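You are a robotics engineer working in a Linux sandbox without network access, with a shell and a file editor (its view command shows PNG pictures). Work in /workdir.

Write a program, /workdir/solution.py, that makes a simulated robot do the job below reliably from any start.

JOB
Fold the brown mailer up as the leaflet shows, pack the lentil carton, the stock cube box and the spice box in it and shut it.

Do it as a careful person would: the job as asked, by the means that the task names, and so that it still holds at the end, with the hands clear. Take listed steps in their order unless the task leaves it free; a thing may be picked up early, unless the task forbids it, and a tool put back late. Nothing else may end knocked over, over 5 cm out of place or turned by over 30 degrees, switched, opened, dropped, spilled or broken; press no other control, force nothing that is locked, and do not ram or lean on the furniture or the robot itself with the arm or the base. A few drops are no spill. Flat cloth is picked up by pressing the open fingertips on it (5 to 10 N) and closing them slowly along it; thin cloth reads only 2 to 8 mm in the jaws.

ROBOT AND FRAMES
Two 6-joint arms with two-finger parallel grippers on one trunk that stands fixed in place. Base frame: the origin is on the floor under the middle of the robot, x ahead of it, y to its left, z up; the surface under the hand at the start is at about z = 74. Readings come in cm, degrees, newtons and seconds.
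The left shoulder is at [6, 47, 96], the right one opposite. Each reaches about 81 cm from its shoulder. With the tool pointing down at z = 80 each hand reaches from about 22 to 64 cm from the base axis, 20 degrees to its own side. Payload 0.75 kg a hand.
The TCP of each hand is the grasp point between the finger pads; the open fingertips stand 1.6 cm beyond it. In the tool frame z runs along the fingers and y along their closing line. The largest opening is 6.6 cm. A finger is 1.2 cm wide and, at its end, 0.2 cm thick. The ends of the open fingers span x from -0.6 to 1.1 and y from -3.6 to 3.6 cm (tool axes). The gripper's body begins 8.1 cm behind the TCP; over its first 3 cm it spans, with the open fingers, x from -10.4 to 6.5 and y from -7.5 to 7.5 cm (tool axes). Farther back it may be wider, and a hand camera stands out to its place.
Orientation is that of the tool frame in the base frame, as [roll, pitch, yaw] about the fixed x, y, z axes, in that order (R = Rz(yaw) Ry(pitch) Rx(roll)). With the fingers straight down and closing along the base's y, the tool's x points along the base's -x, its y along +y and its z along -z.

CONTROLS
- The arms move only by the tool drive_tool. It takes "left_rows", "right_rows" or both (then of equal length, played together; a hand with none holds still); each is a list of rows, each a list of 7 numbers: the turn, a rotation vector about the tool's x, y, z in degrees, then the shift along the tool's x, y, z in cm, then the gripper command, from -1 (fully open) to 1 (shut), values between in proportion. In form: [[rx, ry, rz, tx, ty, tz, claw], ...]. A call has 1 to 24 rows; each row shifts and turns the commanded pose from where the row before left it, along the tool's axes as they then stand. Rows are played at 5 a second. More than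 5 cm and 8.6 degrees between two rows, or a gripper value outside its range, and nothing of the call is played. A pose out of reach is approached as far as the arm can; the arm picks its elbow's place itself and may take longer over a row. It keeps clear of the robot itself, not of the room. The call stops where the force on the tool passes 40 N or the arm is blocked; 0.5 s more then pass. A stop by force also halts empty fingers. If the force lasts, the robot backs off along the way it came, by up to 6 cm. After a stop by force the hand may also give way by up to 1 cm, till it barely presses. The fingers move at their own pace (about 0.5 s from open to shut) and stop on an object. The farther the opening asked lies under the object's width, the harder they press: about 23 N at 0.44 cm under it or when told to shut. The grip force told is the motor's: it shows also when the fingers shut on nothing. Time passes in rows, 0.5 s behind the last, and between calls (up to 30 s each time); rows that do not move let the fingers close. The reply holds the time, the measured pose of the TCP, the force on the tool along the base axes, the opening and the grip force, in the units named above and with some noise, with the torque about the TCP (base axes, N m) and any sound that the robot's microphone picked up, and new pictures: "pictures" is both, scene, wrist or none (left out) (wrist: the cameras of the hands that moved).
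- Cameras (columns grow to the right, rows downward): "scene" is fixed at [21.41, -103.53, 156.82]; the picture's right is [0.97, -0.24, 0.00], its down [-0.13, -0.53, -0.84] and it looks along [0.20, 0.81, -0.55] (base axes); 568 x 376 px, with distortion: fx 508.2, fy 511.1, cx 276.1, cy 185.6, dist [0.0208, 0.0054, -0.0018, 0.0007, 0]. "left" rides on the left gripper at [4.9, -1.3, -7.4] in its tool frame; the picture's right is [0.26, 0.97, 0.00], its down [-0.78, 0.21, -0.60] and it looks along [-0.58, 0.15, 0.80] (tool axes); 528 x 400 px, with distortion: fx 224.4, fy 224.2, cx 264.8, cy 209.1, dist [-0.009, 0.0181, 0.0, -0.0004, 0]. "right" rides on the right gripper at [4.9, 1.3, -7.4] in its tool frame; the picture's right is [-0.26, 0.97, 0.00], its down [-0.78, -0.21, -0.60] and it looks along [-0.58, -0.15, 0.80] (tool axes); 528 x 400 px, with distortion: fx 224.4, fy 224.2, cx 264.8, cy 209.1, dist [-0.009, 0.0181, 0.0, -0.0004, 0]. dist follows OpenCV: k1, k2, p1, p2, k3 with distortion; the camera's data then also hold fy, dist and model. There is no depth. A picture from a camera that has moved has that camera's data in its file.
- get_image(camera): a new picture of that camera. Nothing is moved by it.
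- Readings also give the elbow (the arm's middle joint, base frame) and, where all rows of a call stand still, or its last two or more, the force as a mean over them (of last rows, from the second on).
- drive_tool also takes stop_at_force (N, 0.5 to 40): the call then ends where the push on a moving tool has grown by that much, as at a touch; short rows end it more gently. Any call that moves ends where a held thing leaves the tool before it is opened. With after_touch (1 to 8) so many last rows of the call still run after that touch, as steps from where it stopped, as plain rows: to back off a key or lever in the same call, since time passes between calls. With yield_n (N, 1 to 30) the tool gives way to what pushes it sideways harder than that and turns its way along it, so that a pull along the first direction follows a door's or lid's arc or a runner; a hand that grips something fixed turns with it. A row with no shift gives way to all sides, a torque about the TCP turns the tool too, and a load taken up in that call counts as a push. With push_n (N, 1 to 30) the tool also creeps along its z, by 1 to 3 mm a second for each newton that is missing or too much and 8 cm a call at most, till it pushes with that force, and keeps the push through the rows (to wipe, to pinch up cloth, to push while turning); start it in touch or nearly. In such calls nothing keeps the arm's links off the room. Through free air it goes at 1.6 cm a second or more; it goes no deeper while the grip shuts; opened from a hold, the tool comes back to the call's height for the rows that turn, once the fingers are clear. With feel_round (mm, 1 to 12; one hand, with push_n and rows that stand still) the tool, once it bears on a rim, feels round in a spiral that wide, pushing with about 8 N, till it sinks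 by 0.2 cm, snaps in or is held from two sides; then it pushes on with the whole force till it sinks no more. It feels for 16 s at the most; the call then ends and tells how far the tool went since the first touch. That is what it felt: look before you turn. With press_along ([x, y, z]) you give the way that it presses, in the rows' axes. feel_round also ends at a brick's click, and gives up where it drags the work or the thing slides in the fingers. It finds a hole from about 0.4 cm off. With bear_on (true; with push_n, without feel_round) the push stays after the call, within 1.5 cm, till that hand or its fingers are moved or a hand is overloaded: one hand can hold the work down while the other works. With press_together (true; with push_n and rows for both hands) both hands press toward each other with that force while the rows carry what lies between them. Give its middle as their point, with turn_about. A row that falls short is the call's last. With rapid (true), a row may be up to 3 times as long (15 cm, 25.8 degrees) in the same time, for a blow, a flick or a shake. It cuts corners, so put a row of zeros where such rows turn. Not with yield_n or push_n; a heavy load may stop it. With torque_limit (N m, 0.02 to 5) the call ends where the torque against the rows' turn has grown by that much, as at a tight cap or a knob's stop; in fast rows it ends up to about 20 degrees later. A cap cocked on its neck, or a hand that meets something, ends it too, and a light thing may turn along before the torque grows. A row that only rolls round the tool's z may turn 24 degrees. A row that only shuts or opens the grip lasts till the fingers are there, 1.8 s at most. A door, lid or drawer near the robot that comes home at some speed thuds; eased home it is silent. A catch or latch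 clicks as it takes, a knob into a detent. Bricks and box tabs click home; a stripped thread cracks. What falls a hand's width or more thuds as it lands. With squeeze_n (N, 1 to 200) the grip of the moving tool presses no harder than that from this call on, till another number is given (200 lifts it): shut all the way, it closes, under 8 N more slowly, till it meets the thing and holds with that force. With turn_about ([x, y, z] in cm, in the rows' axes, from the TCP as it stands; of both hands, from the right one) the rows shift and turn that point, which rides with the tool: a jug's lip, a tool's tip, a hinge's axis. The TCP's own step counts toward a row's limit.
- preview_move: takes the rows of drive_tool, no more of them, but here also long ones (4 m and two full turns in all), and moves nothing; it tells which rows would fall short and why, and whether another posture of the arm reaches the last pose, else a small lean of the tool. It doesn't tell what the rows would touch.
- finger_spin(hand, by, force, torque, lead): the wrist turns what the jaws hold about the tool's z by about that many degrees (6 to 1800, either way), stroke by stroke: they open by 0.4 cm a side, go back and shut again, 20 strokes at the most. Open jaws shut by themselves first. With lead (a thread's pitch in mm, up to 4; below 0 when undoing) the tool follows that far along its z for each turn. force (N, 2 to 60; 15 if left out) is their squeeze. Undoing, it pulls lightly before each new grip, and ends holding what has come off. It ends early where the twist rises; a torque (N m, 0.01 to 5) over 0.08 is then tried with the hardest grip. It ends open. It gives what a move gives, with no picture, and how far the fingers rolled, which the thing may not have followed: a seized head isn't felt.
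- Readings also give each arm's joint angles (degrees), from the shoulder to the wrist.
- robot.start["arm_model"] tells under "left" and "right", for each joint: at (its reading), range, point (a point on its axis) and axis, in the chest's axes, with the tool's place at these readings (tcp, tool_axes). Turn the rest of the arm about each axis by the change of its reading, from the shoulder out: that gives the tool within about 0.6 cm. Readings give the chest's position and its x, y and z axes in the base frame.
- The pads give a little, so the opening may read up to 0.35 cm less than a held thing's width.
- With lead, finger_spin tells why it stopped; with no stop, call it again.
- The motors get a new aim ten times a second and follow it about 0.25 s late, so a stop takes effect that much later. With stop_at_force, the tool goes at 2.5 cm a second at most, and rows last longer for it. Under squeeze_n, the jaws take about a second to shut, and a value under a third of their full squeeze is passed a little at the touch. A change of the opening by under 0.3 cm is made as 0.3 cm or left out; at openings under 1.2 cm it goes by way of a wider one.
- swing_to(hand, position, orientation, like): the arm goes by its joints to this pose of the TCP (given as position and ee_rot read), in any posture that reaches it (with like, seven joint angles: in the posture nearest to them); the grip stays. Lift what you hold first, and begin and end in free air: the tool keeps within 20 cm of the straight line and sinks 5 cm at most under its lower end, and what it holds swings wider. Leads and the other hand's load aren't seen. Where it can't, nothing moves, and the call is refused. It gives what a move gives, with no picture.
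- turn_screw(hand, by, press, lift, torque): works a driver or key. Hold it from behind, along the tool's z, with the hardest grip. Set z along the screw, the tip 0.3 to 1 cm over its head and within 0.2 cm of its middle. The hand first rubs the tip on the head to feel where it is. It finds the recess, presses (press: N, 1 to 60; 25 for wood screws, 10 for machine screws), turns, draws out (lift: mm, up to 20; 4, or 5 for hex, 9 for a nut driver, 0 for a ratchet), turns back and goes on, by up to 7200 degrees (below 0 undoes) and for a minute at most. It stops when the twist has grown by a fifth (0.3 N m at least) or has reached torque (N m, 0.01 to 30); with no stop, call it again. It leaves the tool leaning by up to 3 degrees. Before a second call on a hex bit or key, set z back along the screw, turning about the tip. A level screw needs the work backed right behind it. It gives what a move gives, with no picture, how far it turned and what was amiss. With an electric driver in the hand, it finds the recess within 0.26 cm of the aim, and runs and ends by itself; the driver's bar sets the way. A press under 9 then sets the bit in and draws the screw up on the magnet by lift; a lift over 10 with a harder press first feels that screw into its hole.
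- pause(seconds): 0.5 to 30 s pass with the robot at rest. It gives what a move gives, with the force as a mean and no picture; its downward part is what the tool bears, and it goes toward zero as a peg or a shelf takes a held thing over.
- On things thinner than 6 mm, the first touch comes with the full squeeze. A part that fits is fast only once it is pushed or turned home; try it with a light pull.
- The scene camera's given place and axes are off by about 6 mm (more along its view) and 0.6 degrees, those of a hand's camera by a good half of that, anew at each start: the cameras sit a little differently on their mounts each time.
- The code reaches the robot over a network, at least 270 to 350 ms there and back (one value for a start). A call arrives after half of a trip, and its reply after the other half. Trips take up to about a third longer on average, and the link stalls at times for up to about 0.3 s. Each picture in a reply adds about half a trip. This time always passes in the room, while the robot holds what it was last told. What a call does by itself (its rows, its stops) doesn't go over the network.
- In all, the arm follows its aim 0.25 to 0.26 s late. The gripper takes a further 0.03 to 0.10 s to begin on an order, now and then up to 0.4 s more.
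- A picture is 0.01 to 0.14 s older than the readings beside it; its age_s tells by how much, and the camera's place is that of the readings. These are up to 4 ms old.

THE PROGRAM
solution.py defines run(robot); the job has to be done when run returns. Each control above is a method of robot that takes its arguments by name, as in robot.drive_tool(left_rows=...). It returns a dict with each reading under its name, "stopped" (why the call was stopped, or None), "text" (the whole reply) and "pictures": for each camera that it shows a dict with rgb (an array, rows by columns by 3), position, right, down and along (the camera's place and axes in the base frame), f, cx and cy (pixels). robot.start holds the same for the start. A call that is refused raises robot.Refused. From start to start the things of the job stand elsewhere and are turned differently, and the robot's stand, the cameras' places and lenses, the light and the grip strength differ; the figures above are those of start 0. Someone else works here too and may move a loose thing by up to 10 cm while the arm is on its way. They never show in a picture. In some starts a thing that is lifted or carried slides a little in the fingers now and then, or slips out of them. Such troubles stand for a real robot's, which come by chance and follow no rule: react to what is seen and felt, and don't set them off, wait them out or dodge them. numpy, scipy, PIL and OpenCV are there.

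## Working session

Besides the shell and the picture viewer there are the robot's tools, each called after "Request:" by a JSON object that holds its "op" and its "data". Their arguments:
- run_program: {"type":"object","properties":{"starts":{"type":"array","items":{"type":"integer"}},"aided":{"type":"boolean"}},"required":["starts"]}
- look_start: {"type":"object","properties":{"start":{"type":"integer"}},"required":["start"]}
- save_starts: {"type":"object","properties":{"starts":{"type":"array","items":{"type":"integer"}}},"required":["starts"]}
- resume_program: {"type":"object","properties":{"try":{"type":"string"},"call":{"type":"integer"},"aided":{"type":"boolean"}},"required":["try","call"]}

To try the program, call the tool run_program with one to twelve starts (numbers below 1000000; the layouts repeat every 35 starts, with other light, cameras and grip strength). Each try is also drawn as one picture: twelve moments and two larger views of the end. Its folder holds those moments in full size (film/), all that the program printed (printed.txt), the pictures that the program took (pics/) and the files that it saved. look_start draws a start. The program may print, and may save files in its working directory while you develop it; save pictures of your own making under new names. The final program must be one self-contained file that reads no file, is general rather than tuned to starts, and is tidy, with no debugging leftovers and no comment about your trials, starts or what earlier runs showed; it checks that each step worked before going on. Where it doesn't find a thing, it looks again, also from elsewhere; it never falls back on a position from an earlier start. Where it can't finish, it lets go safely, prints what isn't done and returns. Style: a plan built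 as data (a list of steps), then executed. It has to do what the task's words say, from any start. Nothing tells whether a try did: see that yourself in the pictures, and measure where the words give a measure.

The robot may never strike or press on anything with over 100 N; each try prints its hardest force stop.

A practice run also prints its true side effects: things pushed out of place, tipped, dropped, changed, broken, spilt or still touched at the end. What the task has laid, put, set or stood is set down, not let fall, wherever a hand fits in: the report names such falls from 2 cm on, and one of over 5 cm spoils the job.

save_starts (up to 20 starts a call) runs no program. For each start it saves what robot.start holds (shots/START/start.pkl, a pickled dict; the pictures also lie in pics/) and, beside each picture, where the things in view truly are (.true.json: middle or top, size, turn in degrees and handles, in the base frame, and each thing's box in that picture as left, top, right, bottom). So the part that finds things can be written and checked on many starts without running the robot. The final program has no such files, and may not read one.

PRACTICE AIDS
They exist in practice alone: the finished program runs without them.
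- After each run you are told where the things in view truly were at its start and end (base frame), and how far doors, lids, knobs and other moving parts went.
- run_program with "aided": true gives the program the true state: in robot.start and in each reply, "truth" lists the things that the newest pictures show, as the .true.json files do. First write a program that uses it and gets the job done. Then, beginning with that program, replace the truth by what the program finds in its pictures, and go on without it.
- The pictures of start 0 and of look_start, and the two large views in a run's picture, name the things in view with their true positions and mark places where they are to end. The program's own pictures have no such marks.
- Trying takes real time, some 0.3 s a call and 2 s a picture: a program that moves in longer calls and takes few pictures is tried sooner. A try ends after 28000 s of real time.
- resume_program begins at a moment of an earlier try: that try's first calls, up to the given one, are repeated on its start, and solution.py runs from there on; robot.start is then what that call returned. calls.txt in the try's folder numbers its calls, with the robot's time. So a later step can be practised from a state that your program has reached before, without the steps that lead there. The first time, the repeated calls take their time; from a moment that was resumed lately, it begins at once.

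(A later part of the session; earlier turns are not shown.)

View /workdir/v/a.png

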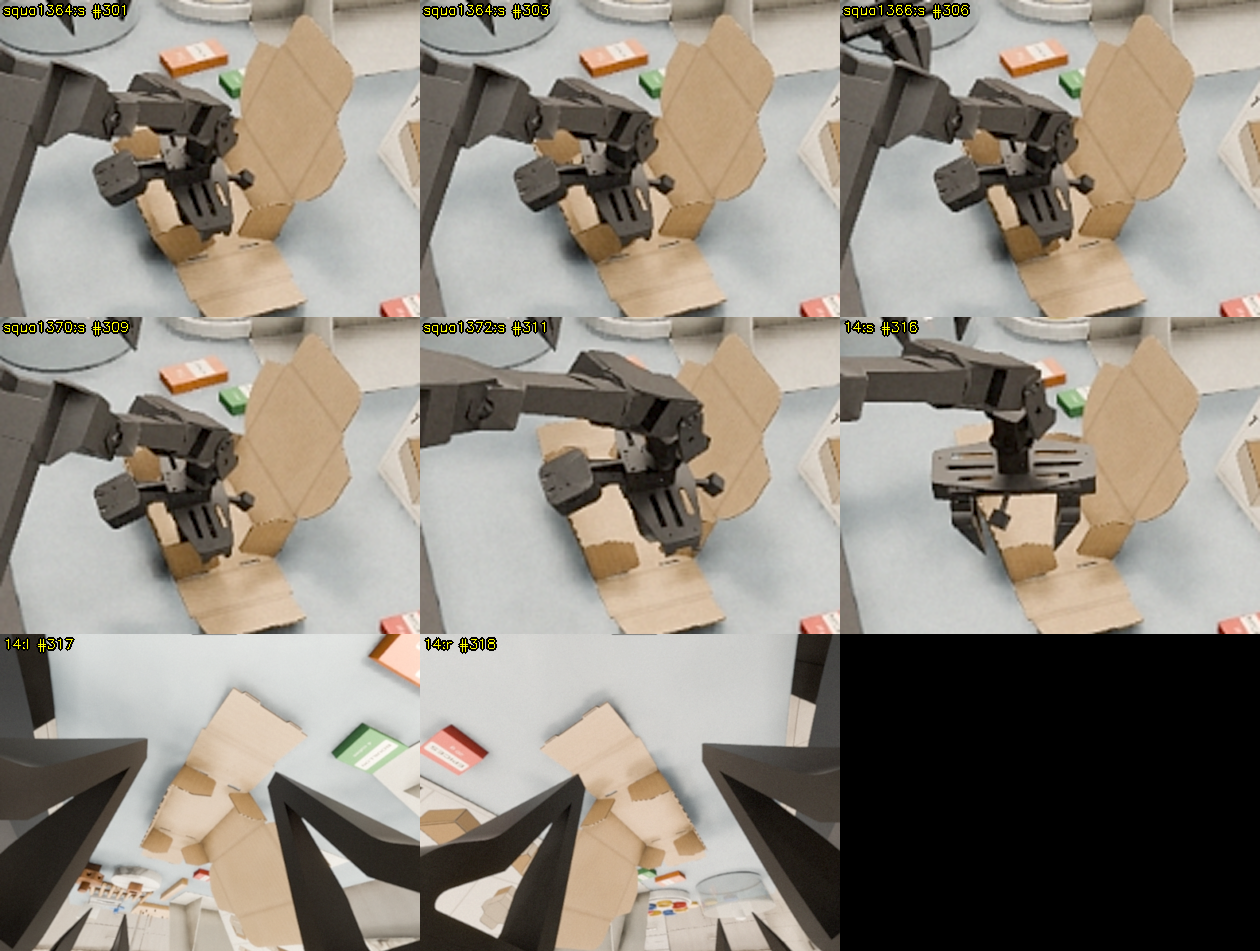

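```bash
cd /workdir && ls && wc -l src/*.py && cat exp.py && cat build.sh
```

```text
T0.npy
T1.npy
build.sh
dry.py
exp.py
fing.py
lay.py
lib0.py
lib_exp.py
mont.py
mv0.py
old
outline.py
outline2.py
ov.py
pics
rgb1.npy
runs
s1.py
shots
solution.py
src
start0
t1.py
t10.py
t11.py
t12.py
t13.py
t2.py
t3.py
t4.py
t5.py
t6.py
t7.py
t8.py
t9.py
v
view.py
  137 src/a_geom.py
   99 src/b_model.py
  180 src/c_cam.py
  136 src/d_arm.py
  108 src/dev.py
  204 src/e_cell.py
  123 src/f_find.py
  125 src/g_track.py
  217 src/i_goods.py
  296 src/j_fold.py
  107 src/k_plan.py
 1732 total
TRACE={'square_walls','fold_ears'}; LAST=14; PLAN[14]=PLAN[14]._replace(tries=1)
#!/bin/bash
# build.sh [final | [state.pkl]] ; exp.py holds dev settings
cd /workdir
if [ "$1" = final ]; then cat src/[a-z]_*.py > solution.py; else
cat src/[a-z]_*.py src/dev.py exp.py > solution.py
if [ -n "$1" ]; then python3 -c "
import base64,zlib
print();print('STATE=',base64.b64encode(zlib.compress(open('$1','rb').read())))" >> solution.py; fi; fi
python3 -c "import ast;ast.parse(open('solution.py').read())"
```

```bash
cd /workdir && cat src/a_geom.py src/b_model.py src/d_arm.py src/e_cell.py
```

```text
"""Fold a roll-end mailer, pack three small boxes in it and shut it, with two soft arms.

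Lengths are in cm and angles in degrees.  The mailer's frame has its origin on the table under the
middle of the floor panel, x toward the lid, y to the left and z up.
"""
import re
from typing import Callable, NamedTuple

import cv2
import numpy as np
from scipy.ndimage import map_coordinates

TABLE = 74.0
HANDS = ("left", "right")
SIDE = {"left": 1, "right": -1}
X, Y, Z = np.eye(3)


class Failed(Exception):
    """A step could not be done."""


# ---------------------------------------------------------------- geometry

def vec(*values):
    return np.array(values, float)


def unit(v):
    v = np.asarray(v, float)
    return v / np.linalg.norm(v, axis=-1, keepdims=True)


def sind(angle):
    return np.sin(np.radians(angle))


def cosd(angle):
    return np.cos(np.radians(angle))


def turn(rotvec):
    """The rotation matrix of a rotation vector in degrees."""
    return cv2.Rodrigues(np.radians(np.asarray(rotvec, float)))[0]


def rotvec(matrix):
    return np.degrees(cv2.Rodrigues(np.ascontiguousarray(matrix))[0].ravel())


def rot_x(angle):
    return turn([angle, 0, 0])


def rot_y(angle):
    return turn([0, angle, 0])


def rot_z(angle):
    return turn([0, 0, angle])


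def nearest_rotation(matrix):
    u, _, vt = np.linalg.svd(np.asarray(matrix, float))
    return u @ vt


class Frame:
    """A place with three axes."""

    def __init__(self, p=(0, 0, 0), R=None):
        self.p = np.asarray(p, float)
        self.R = np.eye(3) if R is None else R

    def __matmul__(self, other):
        return Frame(self.p + self.R @ other.p, self.R @ other.R)

    def inverse(self):
        return Frame(-self.R.T @ self.p, self.R.T)

    def out(self, points):
        """Points of this frame, in the frame it is given in."""
        return np.asarray(points, float) @ self.R.T + self.p

    def into(self, points):
        return (np.asarray(points, float) - self.p) @ self.R

    def nudged(self, six):
        """Shifted by the first three numbers and turned by the last three, in its own axes."""
        return self @ Frame(six[:3], turn(six[3:]))

    @property
    def yaw(self):
        return np.degrees(np.arctan2(self.R[1, 0], self.R[0, 0]))

    def shifted(self, x, y, yaw):
        """Slid over the table and turned about the upright."""
        return Frame(self.p + vec(x, y, 0), rot_z(yaw) @ self.R)

    def toward(self, other, share):
        return Frame(self.p + share * (other.p - self.p), self.R @ turn(share * rotvec(self.R.T @ other.R)))


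def on_table(x, y, yaw):
    return Frame([x, y, TABLE], rot_z(yaw))


def near(a, b, distance, angle):
    gap = a.inverse() @ b
    return np.hypot(*gap.p[:2]) < distance and abs(gap.yaw) < angle


def least_squares(residuals, x, rounds=4):
    """Gauss-Newton steps; returns the solution and its information matrix."""
    x = np.array(x, float)
    for _ in range(rounds):
        r = residuals(x)
        J = np.array([residuals(x + 1e-4 * e) - r for e in np.eye(len(x))]).T / 1e-4
        information = J.T @ J
        x -= np.linalg.solve(information + 1e-9 * np.eye(len(x)), J.T @ r)
    return x, information


def climb(score, x, steps, scales):
    """Changes one number at a time, by ever smaller steps, while the score grows."""
    x = np.array(x, float)
    best = score(x)
    for scale in scales:
        for _ in range(8):
            before = best
            for change in np.r_[np.diag(steps), -np.diag(steps)] * scale:
                result = score(x + change)
                if result > best:
                    best, x = result, x + change
            if best == before:
                break
    return x, best

# ---------------------------------------------------------------- the mailer

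CARD = 0.3


def both_halves(half):
    return half + [(x, -y) for x, y in reversed(half)]


def make_panels():
    """name: (parent, a point of the crease, its axis, outline), all as the blank lies flat."""
    panels = {
        "floor": (None, None, None, both_halves([(-5.9, 9.82), (5.9, 9.82)])),
        "front": ("floor", (-5.9, 0), (0, 1, 0), both_halves([(-10.65, 0.3), (-11.05, 0.87), (-11.68, 1.05),
                                                             (-11.68, 9.5), (-5.9, 9.5)])),
        "back": ("floor", (5.9, 0), (0, -1, 0), both_halves([(5.9, 9.5), (11.7, 9.5)])),
        "lid": ("back", (11.7, 0), (0, -1, 0), both_halves([(11.7, 8.72), (23.18, 8.72)])),
        "flap": ("lid", (23.18, 0), (0, -1, 0), both_halves([(23.18, 8.25), (26.1, 8.25), (27.06, 8.05),
                                                            (27.72, 7.63), (28.17, 6.97), (28.4, 5.94)])),
    }
    ear = [(6.35, 9.5), (6.35, 14.7), (6.72, 15.03), (9.93, 15.03), (11.3, 12.55), (11.5, 9.5)]
    wing = [(12.1, 8.72), (12.3, 9.64), (12.77, 10.5), (13.76, 11.59), (15.4, 12.78), (16.97, 13.63),
            (20.83, 13.6), (22.55, 8.72)]
    for hand, s in SIDE.items():
        for name, parent, crease, outline in (
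                ("front ear", "front", 9.5, [(-x, y) for x, y in ear]),
                ("back ear", "back", 9.5, ear),
                ("outer", "floor", 9.82, [(-6.02, 9.82), (-6.02, 15.63), (6.02, 15.63), (6.02, 9.82)]),
                ("top", hand + " outer", 15.63, [(-5.68, 15.63), (-5.68, 16.32), (5.68, 16.32), (5.68, 15.63)]),
                ("inner", hand + " top", 16.32, [(-5.66, 16.32), (-5.33, 21.97), (5.33, 21.97), (5.66, 16.32)]),
                ("wing", "lid", 8.72, wing)):
            panels[f"{hand} {name}"] = (parent, (0, s * crease), (s, 0, 0), [(x, s * y) for x, y in outline])
    return panels


PANELS = make_panels()
TABS = [(x, s * 22.1) for x in (-3.1, 3.1) for s in (1, -1)]


def panel_frames(angles):
    """For each panel, the frame that takes its points from the flat blank to where they are now."""
    frames = {}
    for name, (parent, point, axis, _) in PANELS.items():
        if parent is None:
            frames[name] = Frame()
        else:
            R = turn(angles.get(name, 0.0) * np.array(axis))
            pivot = vec(*point, CARD / 2)
            frames[name] = frames[parent] @ Frame(pivot - R @ pivot, R)
    return frames


def outline_raster(outline, scale=20):
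    raster = np.zeros((50 * scale, 50 * scale), np.uint8)
    cv2.fillPoly(raster, [np.round((np.array(outline) + (15, 25)) * scale * 16).astype(np.int32)], 1, shift=4)
    return raster > 0


RASTERS = {name: outline_raster(panel[3]) for name, panel in PANELS.items()}


def in_panel(name, points):
    """Which points of the flat blank lie in this panel."""
    index = np.clip(np.round((points[..., :2] + (15, 25)) * 20), 0, 999).astype(int)
    return RASTERS[name][index[..., 1], index[..., 0]]


def panel_edges(name, step=0.45):
    """Points along a panel's outline, with the outward direction at each."""
    outline = np.c_[PANELS[name][3], np.full(len(PANELS[name][3]), CARD / 2)]
    points, outward = [], []
    for a, b in zip(outline, np.roll(outline, -1, axis=0)):
        count = max(1, int(np.linalg.norm(b - a) / step))
        normal = unit(np.cross(b - a, [0, 0, 1]))
        if in_panel(name, (a + b) / 2 + 0.15 * normal):
            normal = -normal
        for share in (np.arange(count) + 0.5) / count:
            point = a + share * (b - a)
            if not any(abs(point[0] - x) < 1.5 and abs(point[1] - y) < 0.3 for x, y in TABS):
                points.append(point)
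                outward.append(normal)
    return np.array(points), np.array(outward)


EDGES = {name: panel_edges(name) for name in PANELS}


def first_hit(frames, origin, rays):
    """How far along each ray the first panel lies (inf for none), and that panel's number."""
    depth = np.full(rays.shape[:-1], np.inf)
    which = np.full(rays.shape[:-1], -1)
    for number, (name, frame) in enumerate(frames.items()):
        start, along = frame.into(origin), rays @ frame.R
        t = (CARD / 2 - start[2]) / np.where(abs(along[..., 2]) < 1e-6, 1e-6, along[..., 2])
        hit = (t > 0) & (t < depth) & in_panel(name, start + t[..., None] * along)
        depth[hit], which[hit] = t[hit], number
    return depth, which


# ---------------------------------------------------------------- arms

JOINTS = [0, 1, 3, 4, 5, 6]
TIP = Frame([0.4, 0, 1.68])
WIDEST = 6.6
FRICTION = vec(0.15, 0, 0.38, 0.17, 0.21, 0.12)
FRICTION_PER_LEVER = vec(0, 0.0165, 0, 0, 0, 0)
SAG_PER_LEVER = vec(0, 0.022, 0.016, 0.047, 0.025, 0)
STIFFNESS = vec(110, 670, 575, 200, 95, 26)


def read_frame(reply, hand):
    roll, pitch, yaw = reply[hand + "_ee_rot"]
    return Frame(reply[hand + "_position"], rot_z(yaw) @ rot_y(pitch) @ rot_x(roll))


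def roll_pitch_yaw(R):
    return np.degrees([np.arctan2(R[2, 1], R[2, 2]), -np.arcsin(R[2, 0]), np.arctan2(R[1, 0], R[0, 0])]).tolist()


class Arm:
    """The kinematics of one arm, and what has been learnt about how far its readings are off."""

    def __init__(self, hand, start):
        model = start["arm_model"][hand]
        chest = Frame(start["chest position"], nearest_rotation(np.array(start["chest axes"]).T))
        self.hand = hand
        self.rest = np.array(model["at"])[JOINTS]
        self.limits = np.array(model["range"])[JOINTS]
        self.points = chest.out(np.array(model["point"])[JOINTS])
        self.axes = unit(np.array(model["axis"])[JOINTS] @ chest.R.T)
        self.rest_tool = chest @ Frame(model["tcp"], nearest_rotation(np.array(model["tool_axes"]).T))
        self.errors = np.zeros(12)
        self.joints = self.rest
        self.read(start)
        self.mount = self.nominal(self.joints).inverse() @ given_frame(start["pictures"][hand])
        self.command = read_frame(start, hand)
        self.aim = self.joints.copy()
        self.lag = np.zeros(6)
        self.push = np.zeros(3)
        self.opening = WIDEST

    def read(self, reply):
        guess = np.array(reply[self.hand + "_joint angles"])[JOINTS]
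        exact, _ = self.solve(read_frame(reply, self.hand), guess)
        self.joints = exact if abs(exact - guess).max() < 1 else guess
        self.width = reply[self.hand + "_width"]
        self.force = np.array(reply[self.hand + "_wrist_force"])

    def chain(self, joints):
        frame, points, axes = Frame(), [], []
        for point, axis, angle in zip(self.points, self.axes, joints - self.rest):
            points.append(frame.out(point))
            axes.append(frame.R @ axis)
            R = turn(axis * angle)
            frame = frame @ Frame(point - R @ point, R)
        return frame @ self.rest_tool, np.array(points), np.array(axes)

    def nominal(self, joints):
        return self.chain(joints)[0]

    def solve(self, tool, joints):
        """Joint angles near the given ones that put the tool there, and by how much they miss."""
        for _ in range(60):
            now, points, axes = self.chain(joints)
            miss = np.r_[tool.p - now.p, 20 * np.radians(rotvec(tool.R @ now.R.T))]
            if np.linalg.norm(miss) < 0.003:
                break
            J = np.r_[np.cross(axes, now.p - points).T, 20 * axes.T]
            step = np.degrees(np.linalg.solve(J.T @ J + 0.3 * np.eye(6), J.T @ miss))
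            joints = np.clip(joints + step * min(1, 15 / abs(step).max()), *self.limits.T)
        return joints, np.linalg.norm(miss)

    def levers(self, joints):
        """The lever of the hand's weight about each joint."""
        tool, points, axes = self.chain(joints)
        return (np.cross(tool.out([0, 0, -10]) - points, [0, 0, -1]) * axes).sum(axis=1)

    def friction(self, joints):
        """By how much each joint trails its command."""
        return FRICTION + FRICTION_PER_LEVER * abs(self.levers(joints))

    def lead(self, lag, joints, new):
        """How far the command has to be ahead of each joint after this step."""
        friction = self.friction(new)
        return np.clip(lag + 8 * (new - joints), -friction, friction)

    def slip(self, joints, errors):
        """True minus read joint angles: an offset for each, and a sag that grows with the lever of the hand."""
        sag = np.zeros(6)
        sag[[1, 2, 4]] = errors[6:9] * self.levers(joints)[[1, 2, 4]] / (50, 30, 10)
        return errors[:6] + sag

    def true_tool(self, joints, errors=None):
        errors = self.errors if errors is None else errors
        return self.nominal(joints + self.slip(joints, errors)) @ Frame(errors[9:12])

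    def joints_for(self, tip, near):
        """The readings at which the fingertips truly stand there."""
        true, miss = self.solve(tip @ TIP.inverse() @ Frame(-self.errors[9:12]), near + self.slip(near, self.errors))
        return true - self.slip(true - self.errors[:6], self.errors), miss

    def posture_for(self, tip, wrist=1):
        """Readings for that pose with the wrist bent the usual way (1) or the other way (-1), if there are any."""
        for roll in (0, -120, 120):
            joints, miss = self.joints_for(tip, vec(35, 30, 110, 30 if wrist > 0 else -90, 45 * wrist, roll))
            if miss < 0.1 and joints[4] * wrist > 0:
                return joints
        return None

    def margin(self, tip):
        """How many degrees that pose lies from the joints' limits and from a straight or twisted wrist."""
        joints = self.posture_for(tip)
        if joints is None:
            return -1
        return min(joints[4], 135 - abs(joints[3]), *(joints - self.limits[:, 0]), *(self.limits[:, 1] - joints))

    def command_for(self, joints, lag, push):
        """The pose to ask for, so that the soft joints come to these angles and the tips push with that force."""
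        tool, points, axes = self.chain(joints)
        give = np.cross(axes, tool.out(TIP.p) - points) @ push / STIFFNESS
        return self.nominal(joints + lag - SAG_PER_LEVER * self.levers(joints) + give)

    def row_to(self, frame, opening):
        """The row of drive_tool that takes the command there, or as far as one row may."""
        step = self.command.inverse() @ frame
        spin = rotvec(step.R)
        share = min(1, 8.5 / max(np.linalg.norm(spin), 1e-9), 4.9 / max(np.linalg.norm(step.p), 1e-9))
        self.command, self.opening = self.command.nudged(share * np.r_[step.p, spin]), opening
        return np.r_[share * spin, share * step.p, np.clip(1 - 2 * opening / WIDEST, -1, 1)].tolist()

    @property
    def tip(self):
        return self.true_tool(self.joints) @ TIP


# ---------------------------------------------------------------- moving and looking

class Stopped(Failed):
    """A move ended early."""


class Goal(NamedTuple):
    """Where the fingertips are to be, how far open, how fast they go there (cm a row) and their push (N)."""
    tip: Frame
    opening: float = None
    pace: float = 2.5
    push: np.ndarray = np.zeros(3)


class Cell:
    """The robot, with its estimates of its own errors and of where the mailer is."""

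    def __init__(self, robot):
        self.robot = robot
        self.reply = robot.start
        self.arms = {hand: Arm(hand, robot.start) for hand in HANDS}
        self.hands = {hand: Hand(self, hand) for hand in HANDS}
        self.scene = given_frame(robot.start["pictures"]["scene"])
        self.box = None
        self.angles = {}
        self.goods = {}
        self.views = []
        self.clicks = 0

    def take(self, reply):
        self.clicks += "".join(re.findall("heard: .*", reply.get("text", ""))).count("click")
        if "left_position" in reply:
            self.reply = reply
            for arm in self.arms.values():
                arm.read(reply)
        return reply

    def picture(self, camera, reply=None):
        data = (reply or self.take(self.robot.get_image(camera=camera)))["pictures"][camera]
        if camera == "scene":
            return Picture(data, self.scene)
        arm = self.arms[camera]
        return Picture(data, arm.true_tool(arm.joints) @ arm.mount, camera, arm.joints)

    def planned_tip(self, hand):
        arm = self.arms[hand]
        return arm.true_tool(arm.aim) @ TIP

    def sample_paths(self, paths):
        """One (tip, opening, push) a row for each hand; the hands pass their n-th goals together."""
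        rows = {hand: [] for hand in paths}
        last = {hand: (self.planned_tip(hand), self.arms[hand].opening, self.arms[hand].push) for hand in paths}
        for index in range(max(map(len, paths.values()))):
            goals = {hand: path[min(index, len(path) - 1)] for hand, path in paths.items()}
            count = 1
            for hand, goal in goals.items():
                tip, _, push = last[hand]
                swing = np.linalg.norm(rotvec(tip.R.T @ goal.tip.R)) / min(7.0, 2 + 3 * goal.pace)
                travel = np.linalg.norm(goal.tip.p - tip.p) / goal.pace
                count = max(count, int(np.ceil(max(travel, swing, np.linalg.norm(goal.push - push) / 3) - 1e-6)))
            for hand, goal in goals.items():
                tip, opening, push = last[hand]
                last[hand] = (goal.tip, opening if goal.opening is None else goal.opening, goal.push)
                rows[hand] += [(tip.toward(goal.tip, share), last[hand][1], push + share * (goal.push - push))
                               for share in np.arange(1, count + 1) / count]
        return rows

    def play(self, commands, carrying=False, **options):
        """Sends the hands through these commanded (frame, opening) pairs.

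        Card may slide out of the fingers on the way; the move then goes on from where it stopped.
        """
        while any(commands.values()):
            rows = {hand + "_rows": [self.arms[hand].row_to(*command) for command in frames[:24]]
                    for hand, frames in commands.items()}
            reply = self.take(self.robot.drive_tool(pictures="none", **rows, **options))
            played = 24
            if reply["stopped"] or "out of reach" in reply["text"]:
                slid = re.search(r"row (\d+).*held thing left", reply["stopped"] or "")
                if carrying or not slid:
                    self.forget_aims()
                    raise Stopped(reply["stopped"] or "a pose was out of reach")
                played, count = int(slid.group(1)) - 1, max(map(len, commands.values()))
                for hand, arm in self.arms.items():
                    commands.setdefault(hand, [(arm.command, arm.opening)] * count)
                    arm.command = read_frame(reply, hand)
            commands = {hand: frames[played:] for hand, frames in commands.items()}

    def move(self, settle=0, **given):
        """Moves through a list of goals for each hand named, leading each joint by its friction."""
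        paths = {hand: given.pop(hand) for hand in HANDS if hand in given}
        commands, ends = {}, {}
        for hand, rows in self.sample_paths(paths).items():
            arm, commands[hand] = self.arms[hand], []
            joints, lag = arm.aim, arm.lag
            for tip, opening, push in rows:
                new, miss = arm.joints_for(tip, joints)
                if miss > 0.5:
                    raise Failed(f"the {hand} hand cannot reach {np.round(tip.p, 1)}")
                joints, lag = new, arm.lead(lag, joints, new)
                commands[hand].append((arm.command_for(joints, lag, push), opening))
            ends[hand] = (joints, lag, push)
        for hand, end in ends.items():
            self.arms[hand].aim, self.arms[hand].lag, self.arms[hand].push = end
        self.play(commands, **given)
        if settle:
            self.settle(paths, settle)

    def swing(self, hand, tip, wrist=1):
        """Goes there by the joints, which also tells exactly what pose the arm is commanded to."""
        arm = self.arms[hand]
        joints = arm.posture_for(tip, wrist)
        if joints is None:
            raise Failed(f"the {hand} hand cannot reach {np.round(tip.p, 1)}")
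        lag = arm.lead(0, arm.joints, joints)
        command = arm.command_for(joints, lag, np.zeros(3))
        reply = self.take(self.robot.swing_to(hand=hand, position=command.p.tolist(),
                                              orientation=roll_pitch_yaw(command.R),
                                              like=np.insert(joints, 2, 0).tolist()))
        arm.command, arm.aim, arm.lag, arm.push = command, joints, lag, np.zeros(3)
        if reply["stopped"]:
            self.forget_aims()
            raise Stopped(reply["stopped"])

    def forget_aims(self):
        """After a stop both arms are told to stay where they are."""
        for hand, arm in self.arms.items():
            arm.command, arm.aim = read_frame(self.reply, hand), arm.joints
            arm.lag, arm.push = np.zeros(6), np.zeros(3)

    def settle(self, hands, tolerance):
        """Pushes the joints that friction has left short of their aim."""
        for _ in range(5):
            commands = {}
            for hand in hands:
                arm = self.arms[hand]
                if np.linalg.norm(arm.tip.p - self.planned_tip(hand).p) > tolerance:
                    short, friction = arm.aim - arm.joints, arm.friction(arm.aim)
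                    leading = np.sign(short) * arm.lag > 0.6 * friction
                    pushed = np.where(leading, arm.lag + short, 0.85 * np.sign(short) * friction)
                    arm.lag = np.clip(np.where(abs(short) > 0.04, pushed, arm.lag), -friction - 1, friction + 1)
                    commands[hand] = [(arm.command_for(arm.aim, arm.lag, arm.push), arm.opening)]
            if not commands:
                return
            self.play(commands)


def tool_axes(pointing, camera_side):
    """The tool's axes with the fingers pointing that way and the hand camera toward that side."""
    z = unit(pointing)
    y = unit(np.cross(z, camera_side))
    return np.array([np.cross(y, z), y, z]).T


def posture(heading, lean=0.0, roll=0.0):
    """Fingers leaning by `lean` toward `heading` with the camera behind them, then rolled about themselves."""
    return rot_z(heading) @ rot_y(-lean) @ np.diag([-1.0, 1, -1]) @ rot_z(roll)


MIRROR = np.diag([1.0, -1, 1])


class Hand:
    """One hand at the mailer.  Poses are written for the right hand and mirrored for the left."""

    def __init__(self, cell, name):
        self.cell, self.name, self.arm = cell, name, cell.arms[name]
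        self.mirror = np.eye(3) if name == "right" else MIRROR

    @property
    def other(self):
        return self.cell.hands["left" if self.name == "right" else "right"]

    def at(self, p, axes, opening=None, pace=2.5, push=(0, 0, 0), finger=None, frame=None):
        """A goal in the mailer's frame for the point between the tips, or for the tip that lies toward `finger`."""
        frame = frame or self.cell.box
        R = axes if np.ndim(axes) == 2 else posture(*axes)
        if finger is not None:
            p = p - np.sign(R[:, 1] @ finger) * R[:, 1] * opening / 2
        tip = Frame(self.mirror @ p, self.mirror @ R @ self.mirror)
        return Goal(frame @ tip, opening, pace, frame.R @ self.mirror @ push)

    def here(self, shift=(0, 0, 0), opening=None, pace=2.5, push=(0, 0, 0), back=0.0):
        """A goal next to the present aim: shifted in the mailer's axes, and drawn back along the fingers."""
        tip, axes = self.cell.planned_tip(self.name), self.cell.box.R @ self.mirror
        return Goal(Frame(tip.p + axes @ shift - back * tip.R[:, 2], tip.R), opening, pace, axes @ push)

    def finger_height(self, finger):
        """How high over the table the tip is that lies toward `finger`."""
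        tip = self.arm.tip
        side = np.sign(tip.R[:, 1] @ self.cell.box.R @ self.mirror @ finger)
        return tip.out(side * Y * self.arm.width / 2)[2] - TABLE

    def go(self, *goals, **options):
        self.cell.move(**{self.name: goals}, **options)

    def swing(self, goal, wrist=1):
        self.cell.swing(self.name, goal.tip, wrist)


def both(cell, path, **options):
    """Moves both hands along the same path, mirrored."""
    cell.move(**{name: path(hand) for name, hand in cell.hands.items()}, **options)
```

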